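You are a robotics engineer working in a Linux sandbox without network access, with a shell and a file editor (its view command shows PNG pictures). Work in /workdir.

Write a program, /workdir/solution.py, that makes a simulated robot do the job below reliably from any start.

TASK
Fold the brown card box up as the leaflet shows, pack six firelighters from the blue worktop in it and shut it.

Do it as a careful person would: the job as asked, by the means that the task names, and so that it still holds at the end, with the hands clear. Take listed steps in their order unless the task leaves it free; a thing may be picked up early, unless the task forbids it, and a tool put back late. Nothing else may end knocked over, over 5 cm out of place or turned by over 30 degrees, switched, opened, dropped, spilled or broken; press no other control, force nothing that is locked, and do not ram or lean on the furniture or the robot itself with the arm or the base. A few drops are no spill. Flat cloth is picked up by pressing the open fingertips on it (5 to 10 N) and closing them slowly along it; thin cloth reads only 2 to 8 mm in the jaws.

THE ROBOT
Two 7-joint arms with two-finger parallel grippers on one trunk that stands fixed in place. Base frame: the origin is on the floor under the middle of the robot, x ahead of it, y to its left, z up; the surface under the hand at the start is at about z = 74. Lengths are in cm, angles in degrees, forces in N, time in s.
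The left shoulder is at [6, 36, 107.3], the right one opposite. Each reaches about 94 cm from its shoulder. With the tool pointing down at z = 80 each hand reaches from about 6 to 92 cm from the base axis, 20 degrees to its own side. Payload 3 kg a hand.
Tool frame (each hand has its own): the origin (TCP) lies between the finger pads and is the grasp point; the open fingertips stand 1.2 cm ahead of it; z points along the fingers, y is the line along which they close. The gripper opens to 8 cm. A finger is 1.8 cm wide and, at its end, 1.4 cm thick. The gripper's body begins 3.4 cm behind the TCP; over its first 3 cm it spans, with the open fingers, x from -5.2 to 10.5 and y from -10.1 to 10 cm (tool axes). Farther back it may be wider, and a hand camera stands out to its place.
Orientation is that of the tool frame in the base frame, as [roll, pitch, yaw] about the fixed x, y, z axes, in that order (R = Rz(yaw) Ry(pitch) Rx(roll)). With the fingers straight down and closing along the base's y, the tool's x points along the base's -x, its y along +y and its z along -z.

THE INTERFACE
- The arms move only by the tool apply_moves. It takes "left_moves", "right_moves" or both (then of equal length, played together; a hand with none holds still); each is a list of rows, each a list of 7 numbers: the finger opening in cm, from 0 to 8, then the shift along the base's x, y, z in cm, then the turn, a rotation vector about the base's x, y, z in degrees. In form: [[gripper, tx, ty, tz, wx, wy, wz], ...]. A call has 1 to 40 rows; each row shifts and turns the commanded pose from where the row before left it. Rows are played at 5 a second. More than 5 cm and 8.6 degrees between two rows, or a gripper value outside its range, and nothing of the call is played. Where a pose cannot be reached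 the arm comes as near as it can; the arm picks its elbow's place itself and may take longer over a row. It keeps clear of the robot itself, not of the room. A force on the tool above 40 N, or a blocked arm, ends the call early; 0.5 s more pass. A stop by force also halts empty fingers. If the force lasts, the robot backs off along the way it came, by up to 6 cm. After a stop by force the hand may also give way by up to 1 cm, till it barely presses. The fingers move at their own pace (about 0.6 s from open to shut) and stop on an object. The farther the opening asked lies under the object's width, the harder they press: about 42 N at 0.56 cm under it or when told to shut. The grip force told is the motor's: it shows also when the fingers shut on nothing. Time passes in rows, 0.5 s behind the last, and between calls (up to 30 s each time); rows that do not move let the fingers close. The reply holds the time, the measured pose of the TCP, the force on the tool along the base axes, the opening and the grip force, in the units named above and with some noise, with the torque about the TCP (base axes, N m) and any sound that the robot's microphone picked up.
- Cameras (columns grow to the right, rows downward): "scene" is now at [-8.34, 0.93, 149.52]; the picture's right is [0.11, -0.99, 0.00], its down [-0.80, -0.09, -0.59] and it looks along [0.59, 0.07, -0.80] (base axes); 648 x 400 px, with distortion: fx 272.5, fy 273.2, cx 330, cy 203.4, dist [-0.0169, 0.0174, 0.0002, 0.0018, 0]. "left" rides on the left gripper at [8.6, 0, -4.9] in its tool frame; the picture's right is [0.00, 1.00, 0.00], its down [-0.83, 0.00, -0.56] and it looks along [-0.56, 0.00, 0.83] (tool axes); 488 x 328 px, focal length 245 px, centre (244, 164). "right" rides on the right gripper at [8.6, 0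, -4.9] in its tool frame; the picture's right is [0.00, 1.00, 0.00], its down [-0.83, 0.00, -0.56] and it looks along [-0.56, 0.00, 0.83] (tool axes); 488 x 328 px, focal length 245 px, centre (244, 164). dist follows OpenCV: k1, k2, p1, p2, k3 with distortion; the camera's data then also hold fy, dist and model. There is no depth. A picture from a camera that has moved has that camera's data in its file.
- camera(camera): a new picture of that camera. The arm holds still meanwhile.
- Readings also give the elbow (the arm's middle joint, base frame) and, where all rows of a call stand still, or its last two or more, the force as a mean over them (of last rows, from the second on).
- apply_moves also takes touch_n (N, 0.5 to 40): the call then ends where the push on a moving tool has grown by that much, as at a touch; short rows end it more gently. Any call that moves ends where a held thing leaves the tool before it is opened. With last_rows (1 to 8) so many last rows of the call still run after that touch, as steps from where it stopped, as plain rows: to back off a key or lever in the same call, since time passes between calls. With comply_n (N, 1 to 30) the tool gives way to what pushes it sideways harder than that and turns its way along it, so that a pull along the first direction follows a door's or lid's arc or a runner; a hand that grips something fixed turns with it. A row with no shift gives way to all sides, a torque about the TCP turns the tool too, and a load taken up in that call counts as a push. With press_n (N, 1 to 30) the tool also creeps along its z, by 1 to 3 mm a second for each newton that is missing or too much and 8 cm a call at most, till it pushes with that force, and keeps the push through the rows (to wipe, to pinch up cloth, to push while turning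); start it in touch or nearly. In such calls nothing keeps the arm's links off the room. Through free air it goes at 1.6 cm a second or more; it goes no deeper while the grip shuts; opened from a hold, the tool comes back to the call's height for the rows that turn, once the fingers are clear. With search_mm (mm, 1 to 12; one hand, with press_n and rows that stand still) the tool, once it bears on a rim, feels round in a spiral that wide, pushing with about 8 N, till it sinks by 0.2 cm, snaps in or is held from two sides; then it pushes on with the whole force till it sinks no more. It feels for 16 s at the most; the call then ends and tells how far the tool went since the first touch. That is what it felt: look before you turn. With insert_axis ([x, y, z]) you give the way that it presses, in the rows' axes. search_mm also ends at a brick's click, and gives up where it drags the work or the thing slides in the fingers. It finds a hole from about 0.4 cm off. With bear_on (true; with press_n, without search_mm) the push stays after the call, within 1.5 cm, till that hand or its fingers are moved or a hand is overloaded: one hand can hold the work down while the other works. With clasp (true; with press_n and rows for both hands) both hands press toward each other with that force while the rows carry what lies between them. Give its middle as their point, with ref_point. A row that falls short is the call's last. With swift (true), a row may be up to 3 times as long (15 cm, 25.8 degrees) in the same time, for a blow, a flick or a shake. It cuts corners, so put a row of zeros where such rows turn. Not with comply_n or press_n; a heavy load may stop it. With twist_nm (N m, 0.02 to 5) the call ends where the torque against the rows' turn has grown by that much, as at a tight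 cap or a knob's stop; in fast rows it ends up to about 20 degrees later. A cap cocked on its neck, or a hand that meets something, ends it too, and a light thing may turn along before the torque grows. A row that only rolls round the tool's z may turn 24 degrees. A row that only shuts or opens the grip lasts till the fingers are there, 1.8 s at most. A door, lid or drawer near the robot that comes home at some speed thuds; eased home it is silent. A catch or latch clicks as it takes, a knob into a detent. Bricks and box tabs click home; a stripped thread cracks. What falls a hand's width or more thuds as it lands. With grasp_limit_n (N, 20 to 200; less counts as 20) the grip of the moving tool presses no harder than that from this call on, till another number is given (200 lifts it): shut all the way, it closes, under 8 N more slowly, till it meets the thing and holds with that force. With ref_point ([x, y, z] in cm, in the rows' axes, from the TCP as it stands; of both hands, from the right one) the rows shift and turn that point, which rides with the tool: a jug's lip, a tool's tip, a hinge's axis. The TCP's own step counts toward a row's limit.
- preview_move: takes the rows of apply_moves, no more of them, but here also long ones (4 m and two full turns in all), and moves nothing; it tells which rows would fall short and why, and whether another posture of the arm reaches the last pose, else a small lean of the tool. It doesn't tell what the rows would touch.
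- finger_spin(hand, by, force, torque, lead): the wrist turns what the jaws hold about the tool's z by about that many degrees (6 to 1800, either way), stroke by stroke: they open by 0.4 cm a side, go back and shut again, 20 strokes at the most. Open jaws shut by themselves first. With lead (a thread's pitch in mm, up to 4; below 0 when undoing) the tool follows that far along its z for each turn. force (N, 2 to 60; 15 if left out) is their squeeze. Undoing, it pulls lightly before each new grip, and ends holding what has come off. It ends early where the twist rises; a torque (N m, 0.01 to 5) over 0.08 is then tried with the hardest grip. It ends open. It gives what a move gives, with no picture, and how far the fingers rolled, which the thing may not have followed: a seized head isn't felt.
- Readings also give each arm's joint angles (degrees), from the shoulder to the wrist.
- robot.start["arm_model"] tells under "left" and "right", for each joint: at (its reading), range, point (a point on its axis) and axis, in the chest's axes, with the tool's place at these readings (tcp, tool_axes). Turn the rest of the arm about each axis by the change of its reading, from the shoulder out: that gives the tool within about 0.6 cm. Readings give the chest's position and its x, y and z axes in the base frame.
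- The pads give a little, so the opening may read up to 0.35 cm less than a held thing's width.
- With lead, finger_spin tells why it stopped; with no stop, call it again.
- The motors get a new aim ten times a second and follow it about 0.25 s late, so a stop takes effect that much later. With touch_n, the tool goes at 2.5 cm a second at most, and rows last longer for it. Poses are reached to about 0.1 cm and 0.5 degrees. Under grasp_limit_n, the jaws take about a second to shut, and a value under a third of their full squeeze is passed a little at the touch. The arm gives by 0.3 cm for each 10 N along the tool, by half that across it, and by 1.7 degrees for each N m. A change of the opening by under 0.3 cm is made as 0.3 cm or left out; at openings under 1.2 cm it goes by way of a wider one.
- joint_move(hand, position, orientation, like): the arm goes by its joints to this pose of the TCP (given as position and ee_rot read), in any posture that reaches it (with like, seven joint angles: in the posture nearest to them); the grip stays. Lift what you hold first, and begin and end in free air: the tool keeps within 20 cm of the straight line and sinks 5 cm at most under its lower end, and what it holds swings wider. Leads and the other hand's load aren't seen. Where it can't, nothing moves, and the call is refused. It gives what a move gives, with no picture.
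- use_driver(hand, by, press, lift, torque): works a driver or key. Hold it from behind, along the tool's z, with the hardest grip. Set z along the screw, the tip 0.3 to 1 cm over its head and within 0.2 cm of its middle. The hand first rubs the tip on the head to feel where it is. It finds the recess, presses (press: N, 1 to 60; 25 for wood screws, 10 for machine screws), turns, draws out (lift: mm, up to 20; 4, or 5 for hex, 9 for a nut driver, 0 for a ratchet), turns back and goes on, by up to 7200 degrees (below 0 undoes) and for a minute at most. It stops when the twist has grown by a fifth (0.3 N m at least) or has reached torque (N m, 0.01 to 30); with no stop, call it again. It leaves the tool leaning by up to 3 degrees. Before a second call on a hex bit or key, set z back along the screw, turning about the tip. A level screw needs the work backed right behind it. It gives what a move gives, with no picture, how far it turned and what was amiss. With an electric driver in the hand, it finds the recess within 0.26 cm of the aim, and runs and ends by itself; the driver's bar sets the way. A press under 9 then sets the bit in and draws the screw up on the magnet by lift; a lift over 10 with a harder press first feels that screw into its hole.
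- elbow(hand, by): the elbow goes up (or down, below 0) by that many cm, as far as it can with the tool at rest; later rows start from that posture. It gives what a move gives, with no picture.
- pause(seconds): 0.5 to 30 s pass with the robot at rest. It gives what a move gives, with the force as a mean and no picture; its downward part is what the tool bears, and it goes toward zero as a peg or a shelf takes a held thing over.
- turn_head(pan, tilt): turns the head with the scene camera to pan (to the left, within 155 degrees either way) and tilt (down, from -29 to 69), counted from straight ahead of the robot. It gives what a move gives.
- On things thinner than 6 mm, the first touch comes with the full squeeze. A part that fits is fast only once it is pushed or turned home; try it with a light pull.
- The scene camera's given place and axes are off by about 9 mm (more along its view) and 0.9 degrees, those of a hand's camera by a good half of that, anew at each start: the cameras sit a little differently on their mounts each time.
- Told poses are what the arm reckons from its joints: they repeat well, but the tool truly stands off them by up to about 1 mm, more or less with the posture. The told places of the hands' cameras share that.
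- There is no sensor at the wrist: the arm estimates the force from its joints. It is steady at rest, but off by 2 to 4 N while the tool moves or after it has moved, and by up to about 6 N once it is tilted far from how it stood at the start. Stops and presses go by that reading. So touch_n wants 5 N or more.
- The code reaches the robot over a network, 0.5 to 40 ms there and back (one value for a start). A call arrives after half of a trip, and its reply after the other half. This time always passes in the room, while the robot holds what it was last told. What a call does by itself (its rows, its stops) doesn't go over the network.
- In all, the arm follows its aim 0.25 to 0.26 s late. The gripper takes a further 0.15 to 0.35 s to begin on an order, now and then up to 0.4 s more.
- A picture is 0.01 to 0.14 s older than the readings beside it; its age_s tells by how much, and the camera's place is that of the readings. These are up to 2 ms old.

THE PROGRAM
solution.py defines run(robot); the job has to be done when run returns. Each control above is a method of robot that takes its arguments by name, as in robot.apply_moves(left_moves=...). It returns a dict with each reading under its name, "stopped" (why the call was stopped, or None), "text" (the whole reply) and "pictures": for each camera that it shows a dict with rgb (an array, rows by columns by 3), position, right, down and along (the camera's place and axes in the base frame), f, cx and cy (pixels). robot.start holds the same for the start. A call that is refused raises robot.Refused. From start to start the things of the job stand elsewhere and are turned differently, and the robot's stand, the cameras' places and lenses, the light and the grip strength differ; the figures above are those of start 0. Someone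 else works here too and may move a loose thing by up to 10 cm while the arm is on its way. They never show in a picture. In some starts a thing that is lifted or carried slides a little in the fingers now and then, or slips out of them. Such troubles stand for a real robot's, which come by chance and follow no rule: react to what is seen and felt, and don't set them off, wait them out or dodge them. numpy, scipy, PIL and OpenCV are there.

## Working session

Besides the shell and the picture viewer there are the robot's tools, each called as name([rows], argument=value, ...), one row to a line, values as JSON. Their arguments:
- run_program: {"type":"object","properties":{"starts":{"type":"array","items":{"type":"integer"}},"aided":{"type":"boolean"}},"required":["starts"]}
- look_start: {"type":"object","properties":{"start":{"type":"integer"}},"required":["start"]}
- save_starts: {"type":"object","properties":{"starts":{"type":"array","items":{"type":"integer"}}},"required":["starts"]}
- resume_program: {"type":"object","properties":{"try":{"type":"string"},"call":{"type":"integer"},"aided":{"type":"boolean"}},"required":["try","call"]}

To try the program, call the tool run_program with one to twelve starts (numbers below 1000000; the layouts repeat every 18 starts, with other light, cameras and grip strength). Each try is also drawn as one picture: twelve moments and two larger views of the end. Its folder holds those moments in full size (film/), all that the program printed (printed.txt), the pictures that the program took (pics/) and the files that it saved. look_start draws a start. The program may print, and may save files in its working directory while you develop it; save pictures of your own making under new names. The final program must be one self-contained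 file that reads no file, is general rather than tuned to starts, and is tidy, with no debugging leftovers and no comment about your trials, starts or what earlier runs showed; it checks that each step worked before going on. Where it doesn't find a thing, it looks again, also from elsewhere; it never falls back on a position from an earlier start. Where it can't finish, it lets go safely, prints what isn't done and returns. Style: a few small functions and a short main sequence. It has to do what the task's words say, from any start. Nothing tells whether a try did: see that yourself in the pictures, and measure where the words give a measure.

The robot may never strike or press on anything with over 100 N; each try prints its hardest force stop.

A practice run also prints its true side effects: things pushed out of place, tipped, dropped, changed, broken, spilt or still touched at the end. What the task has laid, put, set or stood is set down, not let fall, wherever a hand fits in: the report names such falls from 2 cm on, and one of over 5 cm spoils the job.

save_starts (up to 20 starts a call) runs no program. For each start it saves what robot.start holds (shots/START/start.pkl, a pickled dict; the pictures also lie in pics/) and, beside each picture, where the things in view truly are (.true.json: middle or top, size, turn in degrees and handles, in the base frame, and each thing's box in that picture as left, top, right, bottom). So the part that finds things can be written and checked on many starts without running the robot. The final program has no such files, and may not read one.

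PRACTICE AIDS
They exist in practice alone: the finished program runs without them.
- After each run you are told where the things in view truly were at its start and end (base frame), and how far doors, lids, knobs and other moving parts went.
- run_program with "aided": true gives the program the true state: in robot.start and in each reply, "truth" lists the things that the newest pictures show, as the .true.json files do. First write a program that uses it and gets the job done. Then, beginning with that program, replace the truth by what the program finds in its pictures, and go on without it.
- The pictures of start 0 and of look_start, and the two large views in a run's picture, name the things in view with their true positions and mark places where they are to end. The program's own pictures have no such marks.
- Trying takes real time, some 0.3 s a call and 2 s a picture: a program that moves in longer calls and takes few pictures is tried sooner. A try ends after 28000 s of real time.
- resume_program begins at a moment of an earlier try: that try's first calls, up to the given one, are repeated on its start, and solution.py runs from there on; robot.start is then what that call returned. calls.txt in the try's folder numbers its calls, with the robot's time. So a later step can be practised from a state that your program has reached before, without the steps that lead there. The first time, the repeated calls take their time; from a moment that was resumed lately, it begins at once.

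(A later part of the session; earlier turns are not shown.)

run_program(starts=[2,3,4,7,8,9], aided=true)

```text
start 2: the program ran to its end; ended at 1567 s after 840 calls; force stops 3, the hardest at 42 N; side effects: none; picture: runs/066_start2/film.png
truly, at the start (base frame, cm): brown card box middle [60.9, 5.2, 74.1], turned -72.0 degrees; firelighter middle [51.8, 25.0, 75.3], turned -93.0 degrees; brown card box inside top [61.1, 5.3, 74.3], turned -72.0 degrees; firelighter middle [68.0, 23.0, 75.3], turned 10.0 degrees; firelighter middle [51.7, -29.8, 75.3], turned 122.0 degrees; firelighter middle [76.9, -24.0, 75.3], turned 140.0 degrees; firelighter middle [54.6, -19.5, 75.3], turned 68.0 degrees; firelighter middle [62.2, 30.8, 75.3], turned -58.0 degrees; brown card box left side middle [57.4, 15.8, 74.1], turned to 0.0 degrees (shut 90.0, open 0.0); brown card box left front ear middle [48.7, 12.9, 74.1], turned to 0.0 degrees (shut 90.0, open 0.0); brown card box left back ear middle [66.0, 18.6, 74.1], turned to 0.0 degrees (shut 90.0, open 0.0); brown card box right front ear middle [55.6, -8.2, 74.1], turned to 0.0 degrees (shut 90.0, open 0.0); brown card box left lid wing middle [74.8, 20.5, 74.1], turned to 0.0 degrees (shut 90.0, open 0.0); brown card box right side middle [64.4, -5.3, 74.1], turned to 0.0 degrees (shut 90.0, open 0.0); brown card box front wall middle [52.3, 2.4, 74.1], turned to -0.0 degrees (shut 90.0, open 0.0); brown card box back wall middle [69.6, 8.1, 74.1], turned to -0.0 degrees (shut 90.0, open 0.0)
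truly, at the end (base frame, cm): brown card box inside top [54.1, 6.0, 74.3], turned -180.0 degrees; brown card box wall top middle [54.1, 13.0, 78.1], turned to 88.4 degrees (shut 90.0, open 0.0); brown card box front wall middle [54.1, 13.3, 76.1], turned to 89.2 degrees (shut 90.0, open 0.0); brown card box lid flap middle [54.1, 12.2, 76.7], turned to 86.4 degrees (shut 90.0, open 0.0); brown card box inner wall middle [54.1, 12.6, 76.2], turned to 90.5 degrees (shut 90.0, open 0.0); brown card box lid middle [54.1, 5.4, 78.1], turned to 92.7 degrees (shut 90.0, open 0.0); brown card box right lid wing middle [45.5, 5.7, 76.7], turned to 93.4 degrees (shut 90.0, open 0.0); brown card box right side middle [44.9, 6.1, 76.1], turned to 89.0 degrees (shut 90.0, open 0.0); brown card box left side middle [63.3, 6.2, 76.1], turned to 89.6 degrees (shut 90.0, open 0.0)
truly, parts that move: brown card box left side turns from 90 (shut) to 0 (open) degrees: 0 at the start, 0 to 148.2 on the way, 89.6 at the end; brown card box left front ear turns from 90 (shut) to 0 (open) degrees: 0 at the start, -27.8 to 139.7 on the way, 89.5 at the end; brown card box left back ear turns from 90 (shut) to 0 (open) degrees: 0 at the start, -28.2 to 139.1 on the way, 89.2 at the end; brown card box right front ear turns from 90 (shut) to 0 (open) degrees: 0 at the start, -28.7 to 138.4 on the way, 89.5 at the end; brown card box left lid wing turns from 90 (shut) to 0 (open) degrees: 0 at the start, 0 to 157.4 on the way, 89.6 at the end; brown card box right side turns from 90 (shut) to 0 (open) degrees: 0 at the start, 0 to 148.5 on the way, 89 at the end; brown card box front wall turns from 90 (shut) to 0 (open) degrees: -0 at the start, -0.1 to 93.8 on the way, 89.2 at the end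; brown card box back wall turns from 90 (shut) to 0 (open) degrees: -0 at the start, -0.3 to 90.5 on the way, 86.7 at the end
raising the right side: the fingers missed their hold
The box is folded, packed and shut.

start 3: the program ran to its end; ended at 1561 s after 813 calls; force stops 1, the hardest at 40 N; side effects: none; picture: runs/066_start3/film.png
truly, at the start (base frame, cm): brown card box middle [49.4, -4.7, 74.1], turned 70.0 degrees; firelighter middle [49.4, 20.2, 75.3], turned -69.0 degrees; brown card box inside top [49.2, -4.6, 74.3], turned 70.0 degrees; firelighter middle [66.7, 19.2, 75.3], turned 3.0 degrees; firelighter middle [67.5, -15.4, 75.3], turned 150.0 degrees; firelighter middle [40.8, -25.5, 75.3], turned 81.0 degrees; firelighter middle [38.8, -34.0, 75.3], turned 102.0 degrees; firelighter middle [60.4, 31.1, 75.3], turned -47.0 degrees; brown card box left front ear middle [54.3, -18.3, 74.1], turned to 0.0 degrees (shut 90.0, open 0.0); brown card box left side middle [45.6, -15.2, 74.1], turned to 0.0 degrees (shut 90.0, open 0.0); brown card box right back ear middle [44.6, 8.8, 74.1], turned to 0.0 degrees (shut 90.0, open 0.0); brown card box right side middle [53.1, 5.8, 74.1], turned to 0.0 degrees (shut 90.0, open 0.0); brown card box front wall middle [58.0, -7.8, 74.1], turned to -0.0 degrees (shut 90.0, open 0.0); brown card box wall top middle [60.1, -8.6, 74.1], turned to -0.0 degrees (shut 90.0, open 0.0); brown card box inner wall middle [62.2, -9.3, 74.1], turned to 0.0 degrees (shut 90.0, open 0.0); brown card box right lid wing middle [35.9, 10.9, 74.1], turned to 0.0 degrees (shut 90.0, open 0.0)
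truly, at the end (base frame, cm): brown card box inside top [44.9, 6.1, 74.3], turned 180.0 degrees; brown card box wall top middle [44.9, 13.2, 78.1], turned to 84.6 degrees (shut 90.0, open 0.0); brown card box front wall middle [44.9, 13.5, 76.1], turned to 89.2 degrees (shut 90.0, open 0.0); brown card box inner wall middle [44.9, 12.8, 76.2], turned to 94.3 degrees (shut 90.0, open 0.0); brown card box lid flap middle [44.9, 12.3, 76.6], turned to 86.1 degrees (shut 90.0, open 0.0); brown card box left side middle [54.0, 6.3, 76.1], turned to 90.2 degrees (shut 90.0, open 0.0); brown card box lid middle [44.9, 5.6, 78.1], turned to 93.1 degrees (shut 90.0, open 0.0); brown card box right lid wing middle [36.3, 5.9, 76.6], turned to 94.0 degrees (shut 90.0, open 0.0); brown card box right side middle [35.7, 6.3, 76.1], turned to 89.3 degrees (shut 90.0, open 0.0)
truly, parts that move: brown card box left front ear turns from 90 (shut) to 0 (open) degrees: 0 at the start, -35 to 140 on the way, 89.5 at the end; brown card box left side turns from 90 (shut) to 0 (open) degrees: 0 at the start, 0 to 150.1 on the way, 90.2 at the end; brown card box right back ear turns from 90 (shut) to 0 (open) degrees: 0 at the start, -25.6 to 140.9 on the way, 89.2 at the end; brown card box right side turns from 90 (shut) to 0 (open) degrees: 0 at the start, 0 to 146.8 on the way, 89.3 at the end; brown card box front wall turns from 90 (shut) to 0 (open) degrees: -0 at the start, -0.6 to 90.8 on the way, 89.2 at the end; brown card box wall top turns from 90 (shut) to 0 (open) degrees: -0 at the start, -0 to 96.6 on the way, 84.6 at the end; brown card box inner wall turns from 90 (shut) to 0 (open) degrees: 0 at the start, 0 to 109.4 on the way, 94.3 at the end; brown card box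 right lid wing turns from 90 (shut) to 0 (open) degrees: 0 at the start, 0 to 158.2 on the way, 94 at the end
The box is folded, packed and shut.

start 4: the program ran to its end; ended at 1534 s after 799 calls; force stops 0; side effects: none; picture: runs/066_start4/film.png
truly, at the start (base frame, cm): brown card box middle [50.7, 4.7, 74.1], turned -70.0 degrees; firelighter middle [46.5, 28.1, 75.3], turned -120.0 degrees; brown card box inside top [50.9, 4.8, 74.3], turned -70.0 degrees; firelighter middle [65.4, 29.5, 75.3], turned -4.0 degrees; firelighter middle [41.3, -16.6, 75.3], turned 78.0 degrees; firelighter middle [55.2, -16.5, 75.3], turned 135.0 degrees; firelighter middle [45.9, 43.0, 75.3], turned -59.0 degrees; firelighter middle [48.2, -24.5, 75.3], turned 71.0 degrees; brown card box right side middle [54.6, -5.7, 74.1], turned to 0.0 degrees (shut 90.0, open 0.0); brown card box right back ear middle [63.1, -2.6, 74.1], turned to 0.0 degrees (shut 90.0, open 0.0); brown card box right front ear middle [45.9, -8.9, 74.1], turned to 0.0 degrees (shut 90.0, open 0.0); brown card box left lid wing middle [64.1, 20.4, 74.1], turned to 0.0 degrees (shut 90.0, open 0.0); brown card box left back ear middle [55.4, 18.2, 74.1], turned to 0.0 degrees (shut 90.0, open 0.0); brown card box right lid wing middle [71.1, 1.4, 74.1], turned to 0.0 degrees (shut 90.0, open 0.0); brown card box back wall middle [59.3, 7.9, 74.1], turned to -0.0 degrees (shut 90.0, open 0.0); brown card box left side middle [46.9, 15.1, 74.1], turned to 0.0 degrees (shut 90.0, open 0.0)
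truly, at the end (base frame, cm): brown card box inside top [45.0, 6.3, 74.3], turned 180.0 degrees; brown card box wall top middle [45.1, 13.3, 78.1], turned to 85.9 degrees (shut 90.0, open 0.0); brown card box front wall middle [45.1, 13.6, 76.1], turned to 89.2 degrees (shut 90.0, open 0.0); brown card box inner wall middle [45.1, 12.9, 76.2], turned to 93.1 degrees (shut 90.0, open 0.0); brown card box lid flap middle [45.1, 12.5, 76.3], turned to 85.9 degrees (shut 90.0, open 0.0); brown card box lid middle [45.0, 5.8, 77.9], turned to 93.5 degrees (shut 90.0, open 0.0); brown card box left side middle [54.2, 6.4, 76.1], turned to 90.8 degrees (shut 90.0, open 0.0); brown card box right lid wing middle [36.4, 6.0, 76.5], turned to 92.7 degrees (shut 90.0, open 0.0); brown card box right side middle [35.8, 6.5, 76.1], turned to 89.1 degrees (shut 90.0, open 0.0)
truly, parts that move: brown card box right side turns from 90 (shut) to 0 (open) degrees: 0 at the start, 0 to 148.8 on the way, 89.1 at the end; brown card box right back ear turns from 90 (shut) to 0 (open) degrees: 0 at the start, -30.8 to 139 on the way, 89.3 at the end; brown card box right front ear turns from 90 (shut) to 0 (open) degrees: 0 at the start, -30.1 to 140.8 on the way, 89.5 at the end; brown card box left lid wing turns from 90 (shut) to 0 (open) degrees: 0 at the start, 0 to 158.6 on the way, 89.9 at the end; brown card box left back ear turns from 90 (shut) to 0 (open) degrees: 0 at the start, -33 to 139.8 on the way, 89.3 at the end; brown card box right lid wing turns from 90 (shut) to 0 (open) degrees: 0 at the start, 0 to 155.9 on the way, 92.7 at the end; brown card box back wall turns from 90 (shut) to 0 (open) degrees: -0 at the start, -0.7 to 90 on the way, 87.3 at the end;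 brown card box left side turns from 90 (shut) to 0 (open) degrees: 0 at the start, 0 to 149.4 on the way, 90.8 at the end
The box is folded, packed and shut.

start 7: the program ran to its end; ended at 1012 s after 536 calls; force stops 13, the hardest at 44 N; side effects: none; picture: runs/066_start7/film.png
truly, at the start (base frame, cm): brown card box middle [50.7, -0.8, 74.1], turned -89.0 degrees; firelighter middle [53.0, 22.3, 75.3], turned 29.0 degrees; brown card box inside top [50.9, -0.8, 74.3], turned -89.0 degrees; firelighter middle [38.4, -24.3, 75.3], turned 92.0 degrees; firelighter middle [43.3, 19.4, 75.3], turned -62.0 degrees; firelighter middle [65.6, -23.8, 75.3], turned -169.0 degrees; firelighter middle [38.0, -33.2, 75.3], turned 148.0 degrees; firelighter middle [37.5, 27.9, 75.3], turned -32.0 degrees; brown card box left side middle [50.6, 10.3, 74.1], turned to 0.0 degrees (shut 90.0, open 0.0); brown card box left back ear middle [59.6, 10.4, 74.1], turned to 0.0 degrees (shut 90.0, open 0.0); brown card box left front ear middle [41.3, 10.1, 74.1], turned to 0.0 degrees (shut 90.0, open 0.0); brown card box left lid wing middle [68.6, 9.6, 74.1], turned to 0.0 degrees (shut 90.0, open 0.0); brown card box right side middle [50.9, -12.0, 74.1], turned to 0.0 degrees (shut 90.0, open 0.0); brown card box right back ear middle [59.9, -11.8, 74.1], turned to 0.0 degrees (shut 90.0, open 0.0); brown card box back wall middle [59.9, -0.7, 74.1], turned to -0.0 degrees (shut 90.0, open 0.0); brown card box front wall middle [41.6, -1.0, 74.1], turned to -0.0 degrees (shut 90.0, open 0.0)
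truly, at the end (base frame, cm): brown card box middle [45.1, 6.9, 74.1], turned -91.0 degrees; firelighter middle [40.5, 44.0, 75.3], turned -62.0 degrees; brown card box inside top [45.3, 6.9, 74.3], turned -91.0 degrees; firelighter middle [48.3, 44.1, 75.3], turned 29.0 degrees; firelighter middle [40.5, -44.0, 75.3], turned -169.0 degrees; firelighter middle [48.4, -44.0, 75.3], turned 92.0 degrees; firelighter middle [56.4, 44.0, 75.3], turned -31.0 degrees; firelighter middle [56.5, -44.0, 75.3], turned 151.0 degrees; brown card box left back ear middle [52.4, 17.0, 76.8], turned to 82.1 degrees (shut 90.0, open 0.0); brown card box left side middle [45.3, 17.9, 74.8], turned to 17.9 degrees (shut 90.0, open 0.0); brown card box left front ear middle [36.9, 17.5, 76.5], turned to 50.3 degrees (shut 90.0, open 0.0); brown card box left lid wing middle [63.2, 16.7, 74.2], turned to 0.4 degrees (shut 90.0, open 0.0); brown card box inner wall middle [40.6, 7.0, 79.6], turned to 3.6 degrees (shut 90.0, open 0.0); brown card box wall top middle [38.8, 7.0, 78.2], turned to 38.6 degrees (shut 90.0, open 0.0); brown card box back wall middle [54.2, 6.7, 74.1], turned to -0.0 degrees (shut 90.0, open 0.0); brown card box front wall middle [38.3, 7.0, 76.1], turned to 99.7 degrees (shut 90.0, open 0.0)
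truly, parts that move: brown card box left side turns from 90 (shut) to 0 (open) degrees: 0 at the start, 0 to 152.9 on the way, 17.9 at the end; brown card box left back ear turns from 90 (shut) to 0 (open) degrees: 0 at the start, -45.7 to 140.9 on the way, 82.1 at the end; brown card box left front ear turns from 90 (shut) to 0 (open) degrees: 0 at the start, -45.1 to 139 on the way, 50.3 at the end; brown card box left lid wing turns from 90 (shut) to 0 (open) degrees: 0 at the start, 0 to 0.5 on the way, 0.4 at the end; brown card box right side turns from 90 (shut) to 0 (open) degrees: 0 at the start, -0.6 to 149.3 on the way, 20.8 at the end; brown card box right back ear turns from 90 (shut) to 0 (open) degrees: 0 at the start, -32.7 to 140.9 on the way, 82.1 at the end; brown card box back wall turns from 90 (shut) to 0 (open) degrees: -0 at the start, -0.3 to 2.6 on the way, -0 at the end; brown card box front wall turns from 90 (shut) to 0 (open) degrees: -0 at the start, -0.6 to 147.5 on the way, 99.7 at the end
moving the box: stopped in row 26 (right hand): the force on the tool passed its limit at 40 N (the readings are from after the stop); the commanded pose is now the measured one
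locking the front wall: the fingers missed their hold
locking the front wall: the fingers missed their hold
locking the front wall: stopped in row 2 (right hand): the held thing left the tool; the commanded pose is now the measured one
Stopped: locking the front wall did not succeed. Not done: roll the front wall into its slots; fold the lid's wings and flap; raise the back wall; pack the firelighters; shut the lid

start 8: the program ran to its end; ended at 321 s after 193 calls; force stops 0; side effects: none; picture: runs/066_start8/film.png
truly, at the start (base frame, cm): brown card box middle [47.5, -12.0, 74.1], turned -86.0 degrees; firelighter middle [51.2, -34.1, 75.3], turned 177.0 degrees; brown card box inside top [47.7, -12.0, 74.3], turned -86.0 degrees; firelighter middle [43.8, -31.4, 75.3], turned 69.0 degrees; firelighter middle [38.1, 9.4, 75.3], turned -52.0 degrees; firelighter middle [55.9, 7.3, 75.3], turned -18.0 degrees; firelighter middle [38.0, -41.0, 75.3], turned 79.0 degrees; firelighter middle [37.2, 20.0, 75.3], turned -52.0 degrees; brown card box left back ear middle [55.7, -0.2, 74.1], turned to 0.0 degrees (shut 90.0, open 0.0); brown card box left lid wing middle [64.7, -0.5, 74.1], turned to 0.0 degrees (shut 90.0, open 0.0); brown card box left side middle [46.7, -0.9, 74.1], turned to 0.0 degrees (shut 90.0, open 0.0); brown card box back wall middle [56.6, -11.3, 74.1], turned to -0.0 degrees (shut 90.0, open 0.0); brown card box lid middle [65.2, -10.7, 74.1], turned to 0.0 degrees (shut 90.0, open 0.0); brown card box right side middle [48.3, -23.1, 74.1], turned to 0.0 degrees (shut 90.0, open 0.0); brown card box right back ear middle [57.3, -22.4, 74.1], turned to 0.0 degrees (shut 90.0, open 0.0); brown card box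 right front ear middle [39.1, -23.7, 74.1], turned to 0.0 degrees (shut 90.0, open 0.0)
truly, at the end (base frame, cm): brown card box middle [36.0, -0.5, 74.2], turned -2.0 degrees; brown card box inside top [36.0, -0.4, 74.3], turned -2.0 degrees; firelighter middle [52.3, -44.1, 75.3], turned 69.0 degrees; firelighter middle [60.1, -44.0, 75.3], turned 178.0 degrees; firelighter middle [36.4, -44.1, 75.3], turned 78.0 degrees; brown card box left lid wing middle [26.3, 17.7, 74.2], turned to 0.0 degrees (shut 90.0, open 0.0); brown card box lid middle [36.5, 17.2, 74.1], turned to 0.0 degrees (shut 90.0, open 0.0); brown card box lid flap middle [36.7, 25.4, 74.2], turned to 0.0 degrees (shut 90.0, open 0.0); brown card box left back ear middle [25.1, 8.8, 74.2], turned to 0.0 degrees (shut 90.0, open 0.0); brown card box back wall middle [36.2, 8.6, 74.2], turned to -0.0 degrees (shut 90.0, open 0.0); brown card box right front ear middle [46.8, -10.1, 74.2], turned to 0.0 degrees (shut 90.0, open 0.0); brown card box right lid wing middle [46.6, 17.2, 74.2], turned to 0.1 degrees (shut 90.0, open 0.0); brown card box wall top middle [35.7, -11.9, 74.2], turned to -0.0 degrees (shut 90.0, open 0.0); brown card box front wall middle [35.7, -9.6, 74.2], turned to 0.0 degrees (shut 90.0, open 0.0); brown card box inner wall middle [35.6, -14.2, 74.2], turned to -0.0 degrees (shut 90.0, open 0.0); brown card box left side middle [24.9, -0.2, 74.2], turned to 0.0 degrees (shut 90.0, open 0.0)
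truly, parts that move: brown card box left back ear turns from 90 (shut) to 0 (open) degrees: 0 at the start, 0 to 0 on the way, 0 at the end; brown card box left lid wing turns from 90 (shut) to 0 (open) degrees: 0 at the start, 0 to 0 on the way, 0 at the end; brown card box left side turns from 90 (shut) to 0 (open) degrees: 0 at the start, 0 to 0 on the way, 0 at the end; brown card box back wall turns from 90 (shut) to 0 (open) degrees: -0 at the start, -0 to -0 on the way, -0 at the end; brown card box lid turns from 90 (shut) to 0 (open) degrees: 0 at the start, 0 to 0 on the way, 0 at the end; brown card box right side turns from 90 (shut) to 0 (open) degrees: 0 at the start, 0 to 0 on the way, 0 at the end; brown card box right back ear turns from 90 (shut) to 0 (open) degrees: 0 at the start, 0 to 0 on the way, 0 at the end; brown card box right front ear turns from 90 (shut) to 0 (open) degrees: 0 at the start, 0 to 0 on the way, 0 at the end
Stopped: a hand could not get to its place. Not done: fold up the sides; fold in the ears; roll the front wall into its slots; fold the lid's wings and flap; raise the back wall; pack the firelighters; shut the lid
The hands could not be cleared: a hand could not get to its place

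start 9: the program ran to its end; ended at 328 s after 195 calls; force stops 0; side effects: none; picture: runs/066_start9/film.png
truly, at the start (base frame, cm): brown card box middle [48.0, -7.9, 74.1], turned -91.0 degrees; firelighter middle [53.5, 17.8, 75.3], turned -3.0 degrees; brown card box inside top [48.2, -7.9, 74.3], turned -91.0 degrees; firelighter middle [34.3, 18.5, 75.3], turned -32.0 degrees; firelighter middle [42.8, 11.0, 75.3], turned -101.0 degrees; firelighter middle [34.5, -40.5, 75.3], turned 128.0 degrees; firelighter middle [45.5, -29.5, 75.3], turned 167.0 degrees; firelighter middle [35.5, -32.3, 75.3], turned 89.0 degrees; brown card box left back ear middle [57.3, 3.0, 74.1], turned to 0.0 degrees (shut 90.0, open 0.0); brown card box right back ear middle [56.8, -19.2, 74.1], turned to 0.0 degrees (shut 90.0, open 0.0); brown card box left lid wing middle [66.2, 1.8, 74.1], turned to 0.0 degrees (shut 90.0, open 0.0); brown card box right side middle [47.8, -19.0, 74.1], turned to 0.0 degrees (shut 90.0, open 0.0); brown card box left side middle [48.3, 3.2, 74.1], turned to 0.0 degrees (shut 90.0, open 0.0); brown card box right lid wing middle [65.8, -18.5, 74.1], turned to 0.0 degrees (shut 90.0, open 0.0); brown card box right front ear middle [38.5, -18.8, 74.1], turned to 0.0 degrees (shut 90.0, open 0.0); brown card box back wall middle [57.1, -8.1, 74.1], turned to -0.0 degrees (shut 90.0, open 0.0)
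truly, at the end (base frame, cm): brown card box middle [36.2, -0.1, 74.2], turned -4.0 degrees; firelighter middle [36.1, 43.9, 75.3], turned -101.0 degrees; brown card box inside top [36.2, 0.0, 74.3], turned -4.0 degrees; firelighter middle [44.2, -44.0, 75.3], turned 167.0 degrees; firelighter middle [52.2, -43.9, 75.3], turned 74.0 degrees; firelighter middle [36.0, -44.0, 75.3], turned 128.0 degrees; brown card box left lid wing middle [27.2, 18.5, 74.1], turned to 0.0 degrees (shut 90.0, open 0.0); brown card box lid middle [37.4, 17.5, 74.1], turned to 0.0 degrees (shut 90.0, open 0.0); brown card box left back ear middle [25.7, 9.6, 74.2], turned to 0.0 degrees (shut 90.0, open 0.0); brown card box lid flap middle [37.9, 25.7, 74.2], turned to 0.0 degrees (shut 90.0, open 0.0); brown card box back wall middle [36.8, 9.0, 74.2], turned to -0.0 degrees (shut 90.0, open 0.0); brown card box right front ear middle [46.7, -10.1, 74.2], turned to 0.0 degrees (shut 90.0, open 0.0); brown card box right lid wing middle [47.5, 17.1, 74.2], turned to 0.1 degrees (shut 90.0, open 0.0); brown card box left side middle [25.1, 0.6, 74.2], turned to 0.0 degrees (shut 90.0, open 0.0); brown card box wall top middle [35.5, -11.5, 74.2], turned to -0.0 degrees (shut 90.0, open 0.0); brown card box front wall middle [35.6, -9.3, 74.2], turned to 0.0 degrees (shut 90.0, open 0.0)
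truly, parts that move: brown card box left back ear turns from 90 (shut) to 0 (open) degrees: 0 at the start, 0 to 0 on the way, 0 at the end; brown card box right back ear turns from 90 (shut) to 0 (open) degrees: 0 at the start, 0 to 0 on the way, 0 at the end; brown card box left lid wing turns from 90 (shut) to 0 (open) degrees: 0 at the start, 0 to 0 on the way, 0 at the end; brown card box right side turns from 90 (shut) to 0 (open) degrees: 0 at the start, 0 to 0 on the way, 0 at the end; brown card box left side turns from 90 (shut) to 0 (open) degrees: 0 at the start, 0 to 0 on the way, 0 at the end; brown card box right lid wing turns from 90 (shut) to 0 (open) degrees: 0 at the start, 0 to 0.1 on the way, 0.1 at the end; brown card box right front ear turns from 90 (shut) to 0 (open) degrees: 0 at the start, 0 to 0 on the way, 0 at the end; brown card box back wall turns from 90 (shut) to 0 (open) degrees: -0 at the start, -0 to -0 on the way, -0 at the end
Stopped: a hand could not get to its place. Not done: fold up the sides; fold in the ears; roll the front wall into its slots; fold the lid's wings and flap; raise the back wall; pack the firelighters; shut the lid
The hands could not be cleared: a hand could not get to its place
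```

```bash
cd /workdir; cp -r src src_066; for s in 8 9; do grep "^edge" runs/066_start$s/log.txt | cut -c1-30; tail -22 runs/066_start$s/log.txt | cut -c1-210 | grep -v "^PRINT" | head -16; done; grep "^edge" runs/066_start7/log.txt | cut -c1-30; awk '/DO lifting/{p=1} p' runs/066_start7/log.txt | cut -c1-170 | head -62
```

```text
edge 25.15000000000093 {'scene
   . 169 drag:647 l g0.00 F[-1 -1  0] r g0.00 F[0 1 1] [ 47.5 -12.   74.1   4. ] 
   . 170 drag:648 l g0.00 F[0 0 6] r g0.00 F[-1  0  7] [ 47.5 -12.   74.1   4. ] 
   . 171 drag:650 l g0.00 F[ 4 -3  8] r g0.00 F[-2  2  8] [40.3 -1.8 74.1 11. ] 
   . 172 drag:650 l g0.00 F[2 0 7] r g0.00 F[-3  0  6] [41.9 -4.1 74.1 51. ] 
   . 173 drag:650 l g0.00 F[3 1 7] r g0.00 F[ 0 -1  4] [43.6 -5.5 74.1 78. ] 
   . 174 drag:651 l g0.00 F[ 2 -1 -1] r g0.00 F[-1  0  1] [43.6 -5.5 74.2 78. ] 
LOOK 182 t=300 [43.5 -5.5 77.7] err [-0.06  0.01 -0.3 ] 
DO moving the box 182
   . 185 drag:647 l g0.00 F[ 0 -1  0] r g0.00 F[0 2 2] [43.6 -5.5 74.2 78. ] 
   . 186 drag:648 l g0.00 F[-1  0  6] r g0.00 F[-2  0  6] [43.6 -5.5 74.1 78. ] 
   . 187 drag:650 l g0.00 F[ 2 -3  6] r g0.00 F[ 3 -2  7] [36.1 -0.5 74.1 89. ] 
  TEXT 188 ['drag:651', 'carry:680'] left hand out of reach, approached as far as the arm can: row 3 (row 3: joint 4 at its end (1 is at the shoulder); short by 0.5 cm and 0.0 degrees)
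   . 188 drag:651 l g0.00 F[ 1 -1 -1] r g0.00 F[-1  1  0] [36.  -0.5 74.2 88. ] 
  TEXT 189 ['travel:199', 'rest:205'] left hand out of reach, approached as far as the arm can: row 1 (row 1: joint 4 at its end (1 is at the shoulder); short by 3.6 cm and 0.0 degrees)
  TEXT 190 ['travel:199', 'rest:205'] left hand out of reach, approached as far as the arm can: row 1 (row 1: joint 4 at its end (1 is at the shoulder); short by 3.8 cm and 3.0 degrees)
LOOK 190 t=318 [35.4 -0.  90. ] err [-0.6  0.5  2. ] 
edge 25.250000000000924 {'scen
   . 171 drag:648 l g0.00 F[-5  3  8] r g0.00 F[0 2 5] [48.  -7.9 74.1 -1. ] 
   . 172 drag:650 l g0.00 F[-1 -1  7] r g0.00 F[-3  2  8] [41.2 -1.8 74.1 10. ] 
   . 173 drag:650 l g0.00 F[1 0 8] r g0.00 F[-3  0  8] [42.4 -3.  74.1 47. ] 
   . 174 drag:650 l g0.00 F[1 2 7] r g0.00 F[-3  0  8] [43.6 -3.9 74.1 73. ] 
   . 175 drag:651 l g0.00 F[-2  1  1] r g0.00 F[ 0 -2  0] [43.6 -3.9 74.2 73. ] 
LOOK 183 t=305 [43.6 -3.9 73.1] err [ 0.04 -0.    0.14] 
DO moving the box 183
   . 186 drag:647 l g0.84 F[0 2 1] r g0.73 F[0 0 0] [43.6 -3.9 74.2 73. ] 
   . 187 drag:648 l g0.08 F[-1  1  5] r g0.00 F[-2  2  7] [43.6 -3.9 74.1 73. ] 
   . 188 drag:650 l g0.00 F[ 1 -2  6] r g0.00 F[1 0 6] [37.3 -0.9 74.2 86. ] 
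   . 189 drag:650 l g0.00 F[2 0 8] r g0.00 F[1 0 7] [36.3 -0.2 74.1 86. ] 
  TEXT 190 ['drag:651', 'carry:680'] left hand out of reach, approached as far as the arm can: row 3 (row 3: joint 4 at its end (1 is at the shoulder); short by 0.6 cm and 0.0 degrees)
   . 190 drag:651 l g0.00 F[0 1 1] r g0.00 F[-1  0 -1] [36.2 -0.1 74.2 86. ] 
  TEXT 191 ['travel:199', 'rest:205'] left hand out of reach, approached as far as the arm can: row 1 (row 1: joint 4 at its end (1 is at the shoulder); short by 3.6 cm and 0.0 degrees)
  TEXT 192 ['travel:199', 'rest:205'] left hand out of reach, approached as far as the arm can: row 1 (row 1: joint 4 at its end (1 is at the shoulder); short by 3.7 cm and 3.0 degrees)
LOOK 192 t=324 [35.5 -0.  90. ] err [-0.7  0.1  4. ] 
edge 30.200000000000642 {'scen
DO lifting the front wall 390
   . 393 scoop:718 r g5.40 F[-1  0 -2] [42.7  7.1 74.2  0. ] 
   . 394 scoop:719 r g5.40 F[-2 -3  1] [42.7  7.1 74.2  0. ] 
   . 395 scoop:720 r g3.02 F[-4 -2 12] [43.3  7.1 74.2 -1. ] inner:10 top:2
   . 396 scoop:724 r g0.27 F[ 1 -1  0] [42.4  7.2 74.2  0. ] inner:52 top:12 front:6
   . 397 pinch:222 r g0.27 F[ 1 -1  0] [42.4  7.2 74.2  0. ] 
   . 399 lift_front:818 l g4.48 F[0 0 2] [42.3  7.2 74.2  0. ] 
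   . 400 pinch:222 l g0.30 F[ 0  3 -1] [42.3  7.1 74.2  0. ] 
   . 401 lift_front:820 l g0.27 F[-4  3  8] [42.3  7.1 74.2  0. ] 
   . 402 lift_front:826 r g0.27 F[-2 -3  0] [42.6  7.  74.6  0. ] inner:45 top:10 front:47 Lfe:88 Rs:86
   . 403 lift_front:827 l g0.30 F[1 0 5] r g0.27 F[-2 -2  0] [42.6  7.  74.6  1. ] 
   . 404 lift_front:828 r g0.27 F[ 1 -1 -2] [42.3  7.  74.4  0. ] front:32 Lfe:85
   . 405 lift_front:829 r g2.97 F[ 0 -2 -1] [42.4  7.  74.4  0. ] inner:32 top:3
   . 406 lift_front:830 r g2.97 F[ 0 -1 -2] [42.4  7.  74.2  0. ] Ls:89 Lfe:82 inner:28 top:2 front:24
   . 407 lift_front:831 l g4.48 F[ 0 -1  0] [42.4  7.  74.2  0. ] 
   . 408 lift_front:832 l g4.48 F[ 0  1 -2] [42.4  7.  74.2  0. ] 
LOOK 415 t=784 [42.3  6.9 -0. ] err [-0.08 -0.14 -0.05] front:24/24 inner:29/28 Ls:92/89 Lfe:82/82 Lbe:82/82 Rs:87/86 Rfe:82/81 Rbe:82/82
DO breaking the wall's top 415
   . 418 break_top:845 r g3.21 F[0 0 1] [42.4  7.  74.2  0. ] 
   . 419 break_top:846 r g3.21 F[0 0 0] [42.4  7.  74.2  0. ] 
   . 420 pinch:222 r g0.41 F[0 0 2] [42.9  7.  74.2  0. ] inner:35 top:13 front:21
   . 421 break_top:850 r g0.38 F[0 0 5] [42.6  7.  74.2  0. ] inner:47 top:52
   . 422 break_top:852 l g7.97 F[-1 -1  0] r g0.35 F[0 0 4] [42.6  7.  74.2  0. ] 
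   . 423 break_top:853 r g0.30 F[0 0 2] [42.9  7.  74.2  0. ] inner:34 top:40 front:18
   . 424 break_top:854 r g3.00 F[ 0 -1  0] [42.9  7.  74.2  0. ] inner:28 top:28
   . 425 break_top:855 r g3.00 F[ 1 -1  0] [42.9  7.  74.2  0. ] 
LOOK 432 t=821 [42.8  6.9 -0.2] err [-0.07 -0.12 -0.23] front:16/18 top:46/28 inner:9/28 Ls:92/89 Lfe:82/81 Lbe:82/82 Rs:87/86 Rfe:82/81 Rbe:82/82
DO locking the front wall 432
   . 435 hold_down:702 l g0.00 F[ 2  1 -1] [42.9  7.  74.2  0. ] 
   . 436 press:228 l g0.00 F[1 1 5] [42.9  7.  74.2  0. ] 
   . 437 press:231 l g0.00 F[-3  6 20] [43.   6.9 74.2  0. ] 
   . 439 roll_over:890 r g3.59 F[ 0 -2  1] [43.1  6.8 74.2  0. ] 
   . 440 roll_over:892 r g3.51 F[-5 -1  0] [43.1  6.8 74.5  0. ] Rfe:85 top:32 front:66 back:3
   . 441 roll_over:892 r g3.32 F[-13  -2   5] [43.4  6.8 74.5  0. ] Rfe:112 front:92 Rs:83
   . 442 roll_over:892 r g3.16 F[-21  -4   8] [43.8  6.8 74.5  0. ] Rfe:155 top:38 front:108 Rs:66
   . 443 roll_over:892 r g3.27 F[-14  -5   9] [43.8  6.8 74.1  0. ] Rfe:159 front:116 Rs:56
  HANDLOOK 444 {'front': 93}
   . 445 roll_over:896 r g2.35 F[-8 -4 15] [43.8  6.8 74.1  0. ] Rfe:161 front:121 Rs:50
   . 446 roll_over:897 l g0.00 F[ 0  1 -2] [43.9  6.9 74.1  0. ] Rs:47
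   . 447 roll_over:897 l g0.00 F[-4  2  0] [43.9  6.9 74.1  0. ] front:123
   . 448 squeeze:868 r g1.97 F[-1 -2 12] [43.9  6.9 74.1  0. ] Rfe:157 Rs:44
   . 449 squeeze:868 r g1.57 F[ 3 -3 14] [43.7  6.9 74.1  0. ] Rfe:155
   . 450 roll_over:899 l g0.00 F[-4  2  0] r g1.57 F[ 2 -2 14] [43.7  6.9 74.1  0. ] 
   . 451 squeeze:868 r g2.08 F[-2 -4 31] [43.8  6.9 74.1  0. ] Rfe:153 front:131 inner:25 Rs:28
  TEXT 452 ['squeeze:868', 'lock_front:910'] stopped in row 7 (right hand): the force on the tool passed its limit at 41 N (the readings are from after the stop); the com
   . 452 squeeze:868 r g2.78 F[0 0 9] [44.2  7.  74.1  0. ] Rfe:94 front:137 top:33 Rs:10
  TEXT 453 ['squeeze:868', 'lock_front:910'] stopped in row 12 (right hand): the force on the tool passed its limit at 43 N (the readings are from after the stop); the co
   . 453 squeeze:868 r g2.78 F[0 2 8] [45.6  6.8 74.2 -4. ] front:135 top:24 Rs:15
   . 454 squeeze:868 r g2.89 F[ 2 -1 36] [45.4  6.8 74.1 -4. ] front:142 Rs:0
  TEXT 455 ['squeeze:868', 'lock_front:910'] stopped in row 2 (right hand): the force on the tool passed its limit at 41 N (the readings are from after the stop); the com
   . 455 squeeze:868 r g2.57 F[-1  0  2] [46.3  6.9 74.2 -4. ] front:129 Rs:14 back:0
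   . 456 squeeze:868 r g2.13 F[-1  0 11] [46.3  6.8 74.2 -3. ] Rfe:83 front:124
   . 457 squeeze:868 r g1.62 F[ 0 -1  2] [46.3  6.8 74.1 -3. ] Rfe:72 front:115 top:28 inner:26
   . 458 squeeze:868 r g0.00 F[ 0 -2 -1] [46.1  6.8 74.1 -4. ] Rfe:63 front:113 top:30 Rs:17
   . 459 pinch:222 r g0.00 F[ 0 -2 -1] [46.1  6.8 74.1 -4. ] 
PRINT 459 locking the front wall: the fingers missed their hold
   . 460 let_go:244 l g0.00 F[ 1  1 -2] r g0.00 F[ 1  0 -2] [46.1  6.7 74.1 -3. ] Rfe:50 front:98
  BADVIEW 466 scene
LOOK 473 t=895 [46.1  6.6 -3.2] err [ 0.02 -0.14 -0.16] front:95/94 top:26/29 inner:4/28 flap:-3/0 Ls:16/15 Lfe:50/52 Lbe:89/82 Rs:17/17 Rfe:47/50 Rbe:79/82
DO locking the front wall 473
   . 476 hold_down:702 l g0.00 F[2 0 0] [46.1  6.7 74.1 -3. ] 
   . 477 press:228 l g0.00 F[-1  3  5] [46.1  6.6 74.2 -3. ] 
```

View /workdir/runs/066_start4/film.png

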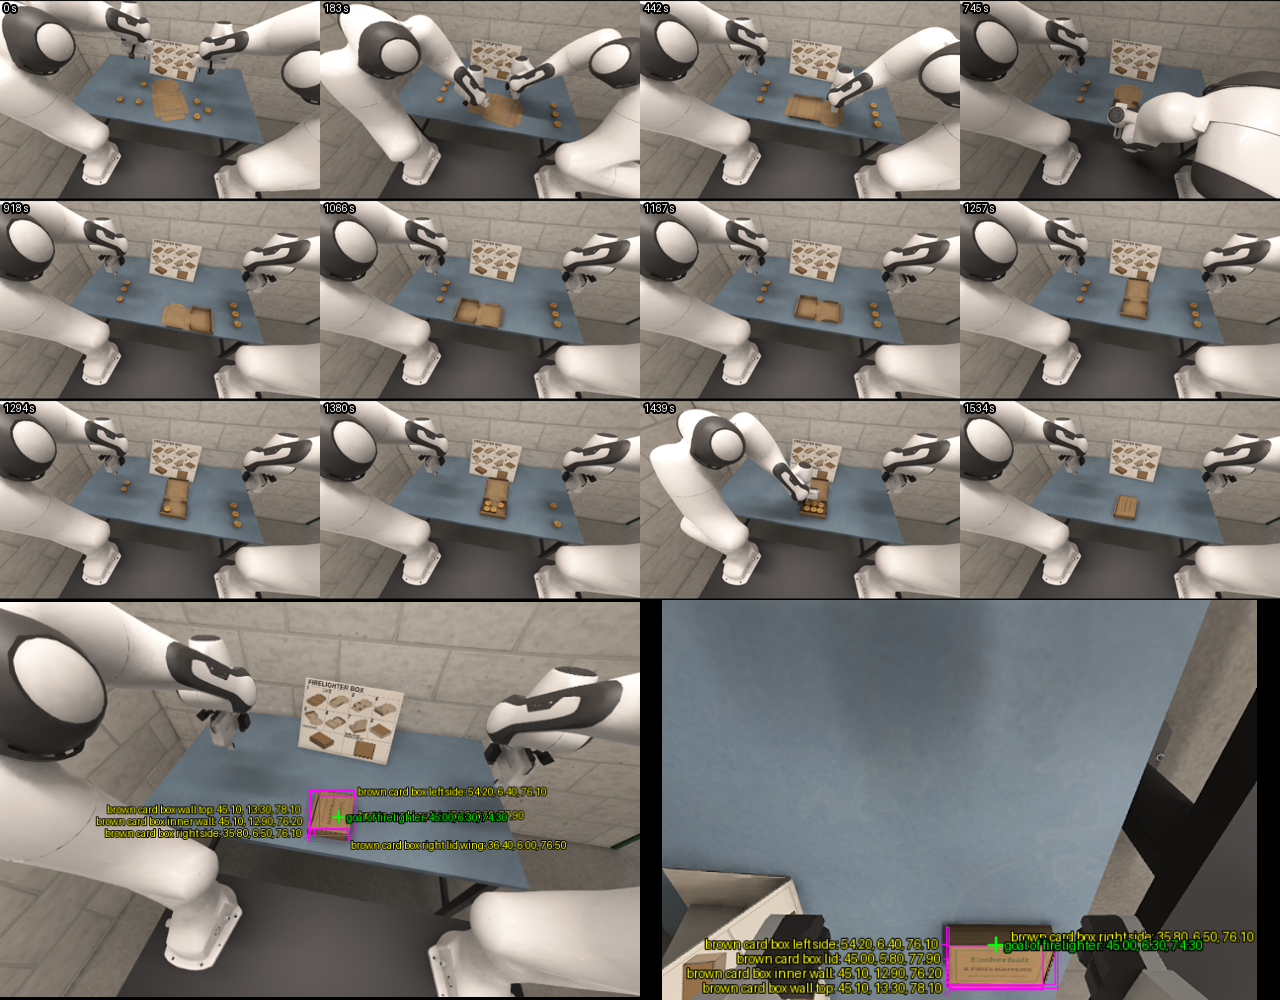

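```bash
cd /workdir && for s in 2 3 4; do echo == $s; grep "TEXT\|BADVIEW" runs/066_start$s/log.txt | grep -v "held thing\|changed by as" | cut -c1-150; grep "roll_over:89[2-6]\|break_top:85[05]" runs/066_start$s/log.txt | sed 's/\[[ 0-9.-]*74[ 0-9.-]*\]//' | cut -c1-110;  grep -c "DO moving" runs/066_start$s/log.txt; tail -2 runs/066_start$s/log.txt | head -1 | cut -c1-230; done; grep -B9 -A3 "PRINT.*missed" runs/066_start2/log.txt | cut -c1-150; grep -B4 "TEXT.*drag" runs/066_start7/log.txt | cut -c1-130
```

```text
== 2
  TEXT 201 ['scoop:720', 'curl:733'] stopped in row 1 (right hand): the force on the tool passed its limit at 40 N (the readings are from after the st
  TEXT 202 ['scoop:724', 'curl:733'] stopped in row 5 (right hand): the force on the tool passed its limit at 40 N (the readings are from after the st
  TEXT 461 ['squeeze:868', 'roll_over:900'] stopped in row 4 (right hand): the force on the tool passed its limit at 42 N (the readings are from after
  TEXT 472 ['lock_front:919', 'act:1234'] heard: click, click
   . 431 break_top:850 r g0.31 F[-3 -1 10]  top:73 inner:21 front:28
   . 435 break_top:855 r g3.00 F[-1  0  2]  
   . 450 roll_over:892 r g3.48 F[-4 -2  2]  Rfe:86 top:46 inner:29 front:68
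   . 451 roll_over:892 r g3.36 F[-13  -1   6]  Rfe:130 top:55 front:94 Rs:83
   . 452 roll_over:892 r g3.48 F[-6  0  4]  Rfe:110 top:48 inner:35 Rs:79
   . 453 roll_over:892 r g3.36 F[-14  -5  26]  inner:38
   . 455 roll_over:896 r g2.23 F[-11  -5  32]  top:54 Rs:82
14
END 840 t=1567 [ 54.2   6.2 -89.5] err [0.1  0.06 0.46] front:89/89 top:89/88 inner:90/90 back:88/87 lid:90/93 flap:72/86 Ls:93/90 Lfe:90/90 Lbe:88/89 Lw:92/90 Rs:90/89 Rfe:90/90 Rbe:82/89 Rw:96/93
== 3
  TEXT 203 ['scoop:720', 'curl:733'] stopped in row 1 (right hand): the force on the tool passed its limit at 40 N (the readings are from after the st
  TEXT 444 ['lock_front:919', 'act:1234'] heard: click, click
   . 401 break_top:850 r g0.37 F[1 1 5]  top:66 inner:30 front:27
   . 405 break_top:855 r g2.99 F[ 0 -1 -1]  
   . 420 roll_over:892 r g3.59 F[-6  0  3]  top:48 inner:33 front:57
   . 421 roll_over:892 r g3.60 F[-2  0  3]  Rfe:88 front:83 Rs:85
   . 422 roll_over:892 r g3.62 F[-3  1  3]  Rfe:94 top:52 inner:37 front:91
   . 423 roll_over:892 r g3.64 F[-1 -1  8]  Rfe:95 top:68 inner:46
   . 425 roll_over:896 r g2.36 F[3 1 6]  Rfe:89 top:79 inner:50 front:86 Rs:87
13
END 813 t=1561 [ 44.9   6.3 -90.1] err [-0.03  0.   -0.11] front:90/89 top:89/85 inner:90/94 back:88/87 lid:89/93 flap:75/86 Ls:93/90 Lfe:90/90 Lbe:82/89 Lw:95/90 Rs:89/89 Rfe:90/90 Rbe:82/89 Rw:94/94
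== 4
  TEXT 428 ['lock_front:919', 'act:1234'] heard: click, click
   . 388 break_top:850 r g0.31 F[-2 -2 12]  top:70 front:29
   . 392 break_top:855 r g2.99 F[-1  1  0]  
   . 407 roll_over:892 r g3.54 F[-3 -1  0]  Rfe:85 top:46 inner:32 front:61
   . 408 roll_over:892 r g3.54 F[-2  1  0]  Rfe:89 top:49 front:86 Rs:85
   . 409 roll_over:892 r g3.54 F[-2  0  3]  Rfe:94 top:56 inner:36 front:91
   . 410 roll_over:892 r g3.57 F[0 0 8]  top:71 inner:45
   . 412 roll_over:896 r g2.55 F[0 0 8]  Rfe:90 top:84 inner:48 front:87 Rs:88
13
END 799 t=1533 [ 45.1   6.4 -90.4] err [ 0.06  0.05 -0.42] front:88/89 top:89/86 inner:90/93 back:88/87 lid:91/94 flap:69/86 Ls:93/91 Lfe:90/90 Lbe:83/89 Lw:95/90 Rs:91/89 Rfe:90/90 Rbe:81/89 Rw:94/93
DO raising the right side 196
   . 199 scoop:718 r g5.35 F[0 0 2] [ 50.4  -0.3  74.2 -90. ] 
   . 200 scoop:719 r g5.35 F[0 0 2] [ 50.4  -0.2  74.1 -90. ] 
  TEXT 201 ['scoop:720', 'curl:733'] stopped in row 1 (right hand): the force on the tool passed its limit at 40 N (the readings are from after the st
   . 201 scoop:720 r g3.26 F[0 0 3] [ 50.9  -0.2  74.1 -90. ] Rs:7
  TEXT 202 ['scoop:724', 'curl:733'] stopped in row 5 (right hand): the force on the tool passed its limit at 40 N (the readings are from after the st
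   . 202 scoop:724 r g2.16 F[-1  0  2] [ 51.3  -0.2  74.2 -90. ] Rs:16
   . 203 scoop:724 r g0.00 F[-1 -1  3] [ 52.5  -0.4  74.2 269. ] Rs:2
   . 204 pinch:222 r g0.00 F[-1 -1  3] [ 52.5  -0.4  74.2 269. ] 
PRINT 204 raising the right side: the fingers missed their hold
   . 205 let_go:244 l g7.97 F[1 0 0] r g0.00 F[ 0 -1  2] [ 52.5  -0.4  74.2 269. ] 
LOOK 212 t=375 [ 52.5  -0.3 -90.6] err [0.03 0.08 0.38] Ls:70/68
DO moving the box 212
DO moving the box 113
   . 116 drag:647 l g0.08 F[ 0 -2  0] r g0.00 F[-1 -2 -1] [50.7 -0.8 74.1  1. ] 
   . 117 drag:648 l g0.08 F[-4  3  8] r g0.00 F[-2 -4  6] [50.8 -0.8 74.1  1. ] 
   . 118 drag:650 l g0.00 F[0 0 8] r g0.00 F[-4 -2  8] [44.1 -1.5 74.1 21. ] 
  TEXT 119 ['drag:650', 'carry:680'] stopped in row 26 (right hand): the force on the tool passed its limit at 40 N (the readings 
```

```bash
cd /workdir && for s in 3 2; do awk '/DO shutting/{p=1} p' runs/066_start$s/log.txt | sed 's/close_lid//; s/g0.00 //g' | cut -c1-125 | head -27; done
```

```text
DO shutting the lid 782
   . 785 :1103 l F[0 0 2] [ 44.8   6.1  74.1 270. ] 
   . 786 :1104 l F[0 0 1] [ 44.8   6.1  74.1 270. ] 
   . 788 :1107 r F[0 0 3] [ 44.8   6.1  74.1 270. ] 
   . 789 :1108 r F[-2  0  2] [ 44.8   6.1  74.1 270. ] lid:6
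   . 790 :1109 r F[-1  0  6] [ 44.8   6.1  74.1 270. ] lid:62
   . 791 :1111 l F[-1  2  1] [ 44.8   6.1  74.1 270. ] 
   . 792 :1112 l F[1 0 3] [ 44.8   6.1  74.1 270. ] flap:78 lid:64
   . 793 :1113 r F[-1  1  2] [ 44.8   6.1  74.1 270. ] 
   . 794 :1114 r g5.98 F[-1  1  4] [ 44.8   6.   74.1 270. ] flap:80 back:89 Rbe:89 Lbe:89
   . 795 :1116 r g6.00 F[ 0 -2  5] [ 44.8   6.1  74.1 270. ] flap:84 back:91 lid:60
   . 796 :1119 l F[0 1 3] r g6.00 F[ 0 -1  4] [ 44.8   6.1  74.1 270. ] lid:65
   . 797 :1119 l F[0 1 2] r g5.98 F[-1 -1  2] [ 44.8   6.1  74.1 270. ] flap:90 back:89 lid:70
   . 798 :1119 l F[0 4 1] r g6.02 F[ 0 -1  3] [ 44.9   6.2  74.1 270. ] flap:98 lid:74
   . 799 :1119 l F[-1  3  1] r g6.02 F[-1 -3  4] [ 44.8   6.2  74.1 270. ] lid:78
   . 800 :1119 l F[-1  4  1] r g6.02 F[-1 -3  2] [ 44.9   6.2  74.1 270. ] lid:80
   . 801 :1119 l F[0 2 2] r g6.02 F[-1 -4  3] [ 44.8   6.2  74.1 270. ] flap:93 lid:83
   . 802 :1120 l F[-1  0  2] [ 44.9   6.2  74.1 270. ] 
   . 803 :1121 l F[ 0 -2  0] [ 44.8   6.3  74.1 270. ] 
   . 804 :1122 r g5.98 F[-2 -2  4] [ 44.9   6.3  74.1 270. ] lid:92
   . 805 :1123 l F[ 0 -1 -1] r g5.98 F[-1 -1  4] [ 44.9   6.3  74.1 270. ] back:87
   . 806 :1124 r g5.98 F[0 0 0] [ 44.9   6.3  74.1 270. ] 
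   . 807 :1125 r g5.98 F[-1  1  2] [ 44.9   6.3  74.1 270. ] flap:86
LOOK 813 t=1561 [ 44.9   6.3 -90.1] err [-0.03  0.   -0.11] front:90/89 top:89/85 inner:90/94 back:88/87 lid:89/93 flap:75/86
END 813 t=1561 [ 44.9   6.3 -90.1] err [-0.03  0.   -0.11] front:90/89 top:89/85 inner:90/94 back:88/87 lid:89/93 flap:75/86 
PRINT 813 The box is folded, packed and shut.
DO shutting the lid 809
   . 812 :1103 l F[0 2 0] [ 54.1   6.2  74.1 -90. ] 
   . 813 :1104 l F[-3  1 -1] [ 54.1   6.1  74.1 -90. ] 
   . 815 :1107 r F[-1 -2  0] [ 54.1   6.1  74.1 -90. ] 
   . 816 :1108 r F[ 0 -1  0] [ 54.1   6.1  74.1 -90. ] lid:6
   . 817 :1109 r F[-2 -2  3] [ 54.1   6.1  74.1 -90. ] lid:61
   . 818 :1111 l F[-1  0 -1] [ 54.1   6.1  74.1 -90. ] 
   . 819 :1112 l F[-2  1  0] [ 54.1   6.1  74.1 -90. ] flap:79 lid:64
   . 820 :1113 r F[-2 -2  1] [ 54.1   6.1  74.1 -90. ] 
   . 821 :1114 r g6.00 F[-3 -2  1] [ 54.1   6.1  74.1 -90. ] back:89 Lbe:90 Rbe:89
   . 822 :1116 r g6.02 F[-1 -1  0] [ 54.1   6.1  74.1 -90. ] 
   . 823 :1119 l F[-1  2  0] r g6.00 F[-1  0  2] [ 54.1   6.1  74.1 -90. ] flap:84
   . 824 :1119 l F[ 0  2 -1] r g6.02 F[-2 -2  1] [ 54.1   6.1  74.1 -90. ] flap:89 lid:69
   . 825 :1119 l F[ 0  3 -2] r g6.05 F[-3 -4  1] [ 54.1   6.1  74.1 -90. ] flap:94 back:87 lid:75
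   . 826 :1119 l F[-2  4 -2] r g6.05 F[ 0 -3  1] [ 54.1   6.1  74.1 -90. ] flap:98 lid:77
   . 827 :1119 l F[ 0  2 -1] r g6.02 F[ 1 -3  3] [ 54.1   6.1  74.1 -90. ] flap:96 back:90
   . 828 :1119 l F[0 2 0] r g6.02 F[ 1 -2  4] [ 54.1   6.1  74.1 -90. ] flap:93 lid:82
   . 829 :1120 l F[0 1 0] [ 54.1   6.1  74.1 -90. ] 
   . 830 :1121 l F[ 0  0 -1] [ 54.1   6.1  74.1 -90. ] 
   . 831 :1122 r g6.02 F[ 0 -2  4] [ 54.1   6.1  74.1 -90. ] lid:91
   . 832 :1123 l F[ 1  1 -2] r g6.00 F[ 1 -2  3] [ 54.1   6.1  74.1 -90. ] 
   . 833 :1124 r g6.00 F[0 1 2] [ 54.1   6.1  74.1 -90. ] back:87 lid:93
   . 834 :1125 r g6.00 F[0 0 1] [ 54.1   6.1  74.1 -90. ] flap:86
LOOK 840 t=1567 [ 54.2   6.2 -89.5] err [0.1  0.06 0.46] front:89/89 top:89/88 inner:90/90 back:88/87 lid:90/93 flap:72/86 Ls
END 840 t=1567 [ 54.2   6.2 -89.5] err [0.1  0.06 0.46] front:89/89 top:89/88 inner:90/90 back:88/87 lid:90/93 flap:72/86 Ls:
PRINT 840 The box is folded, packed and shut.
```

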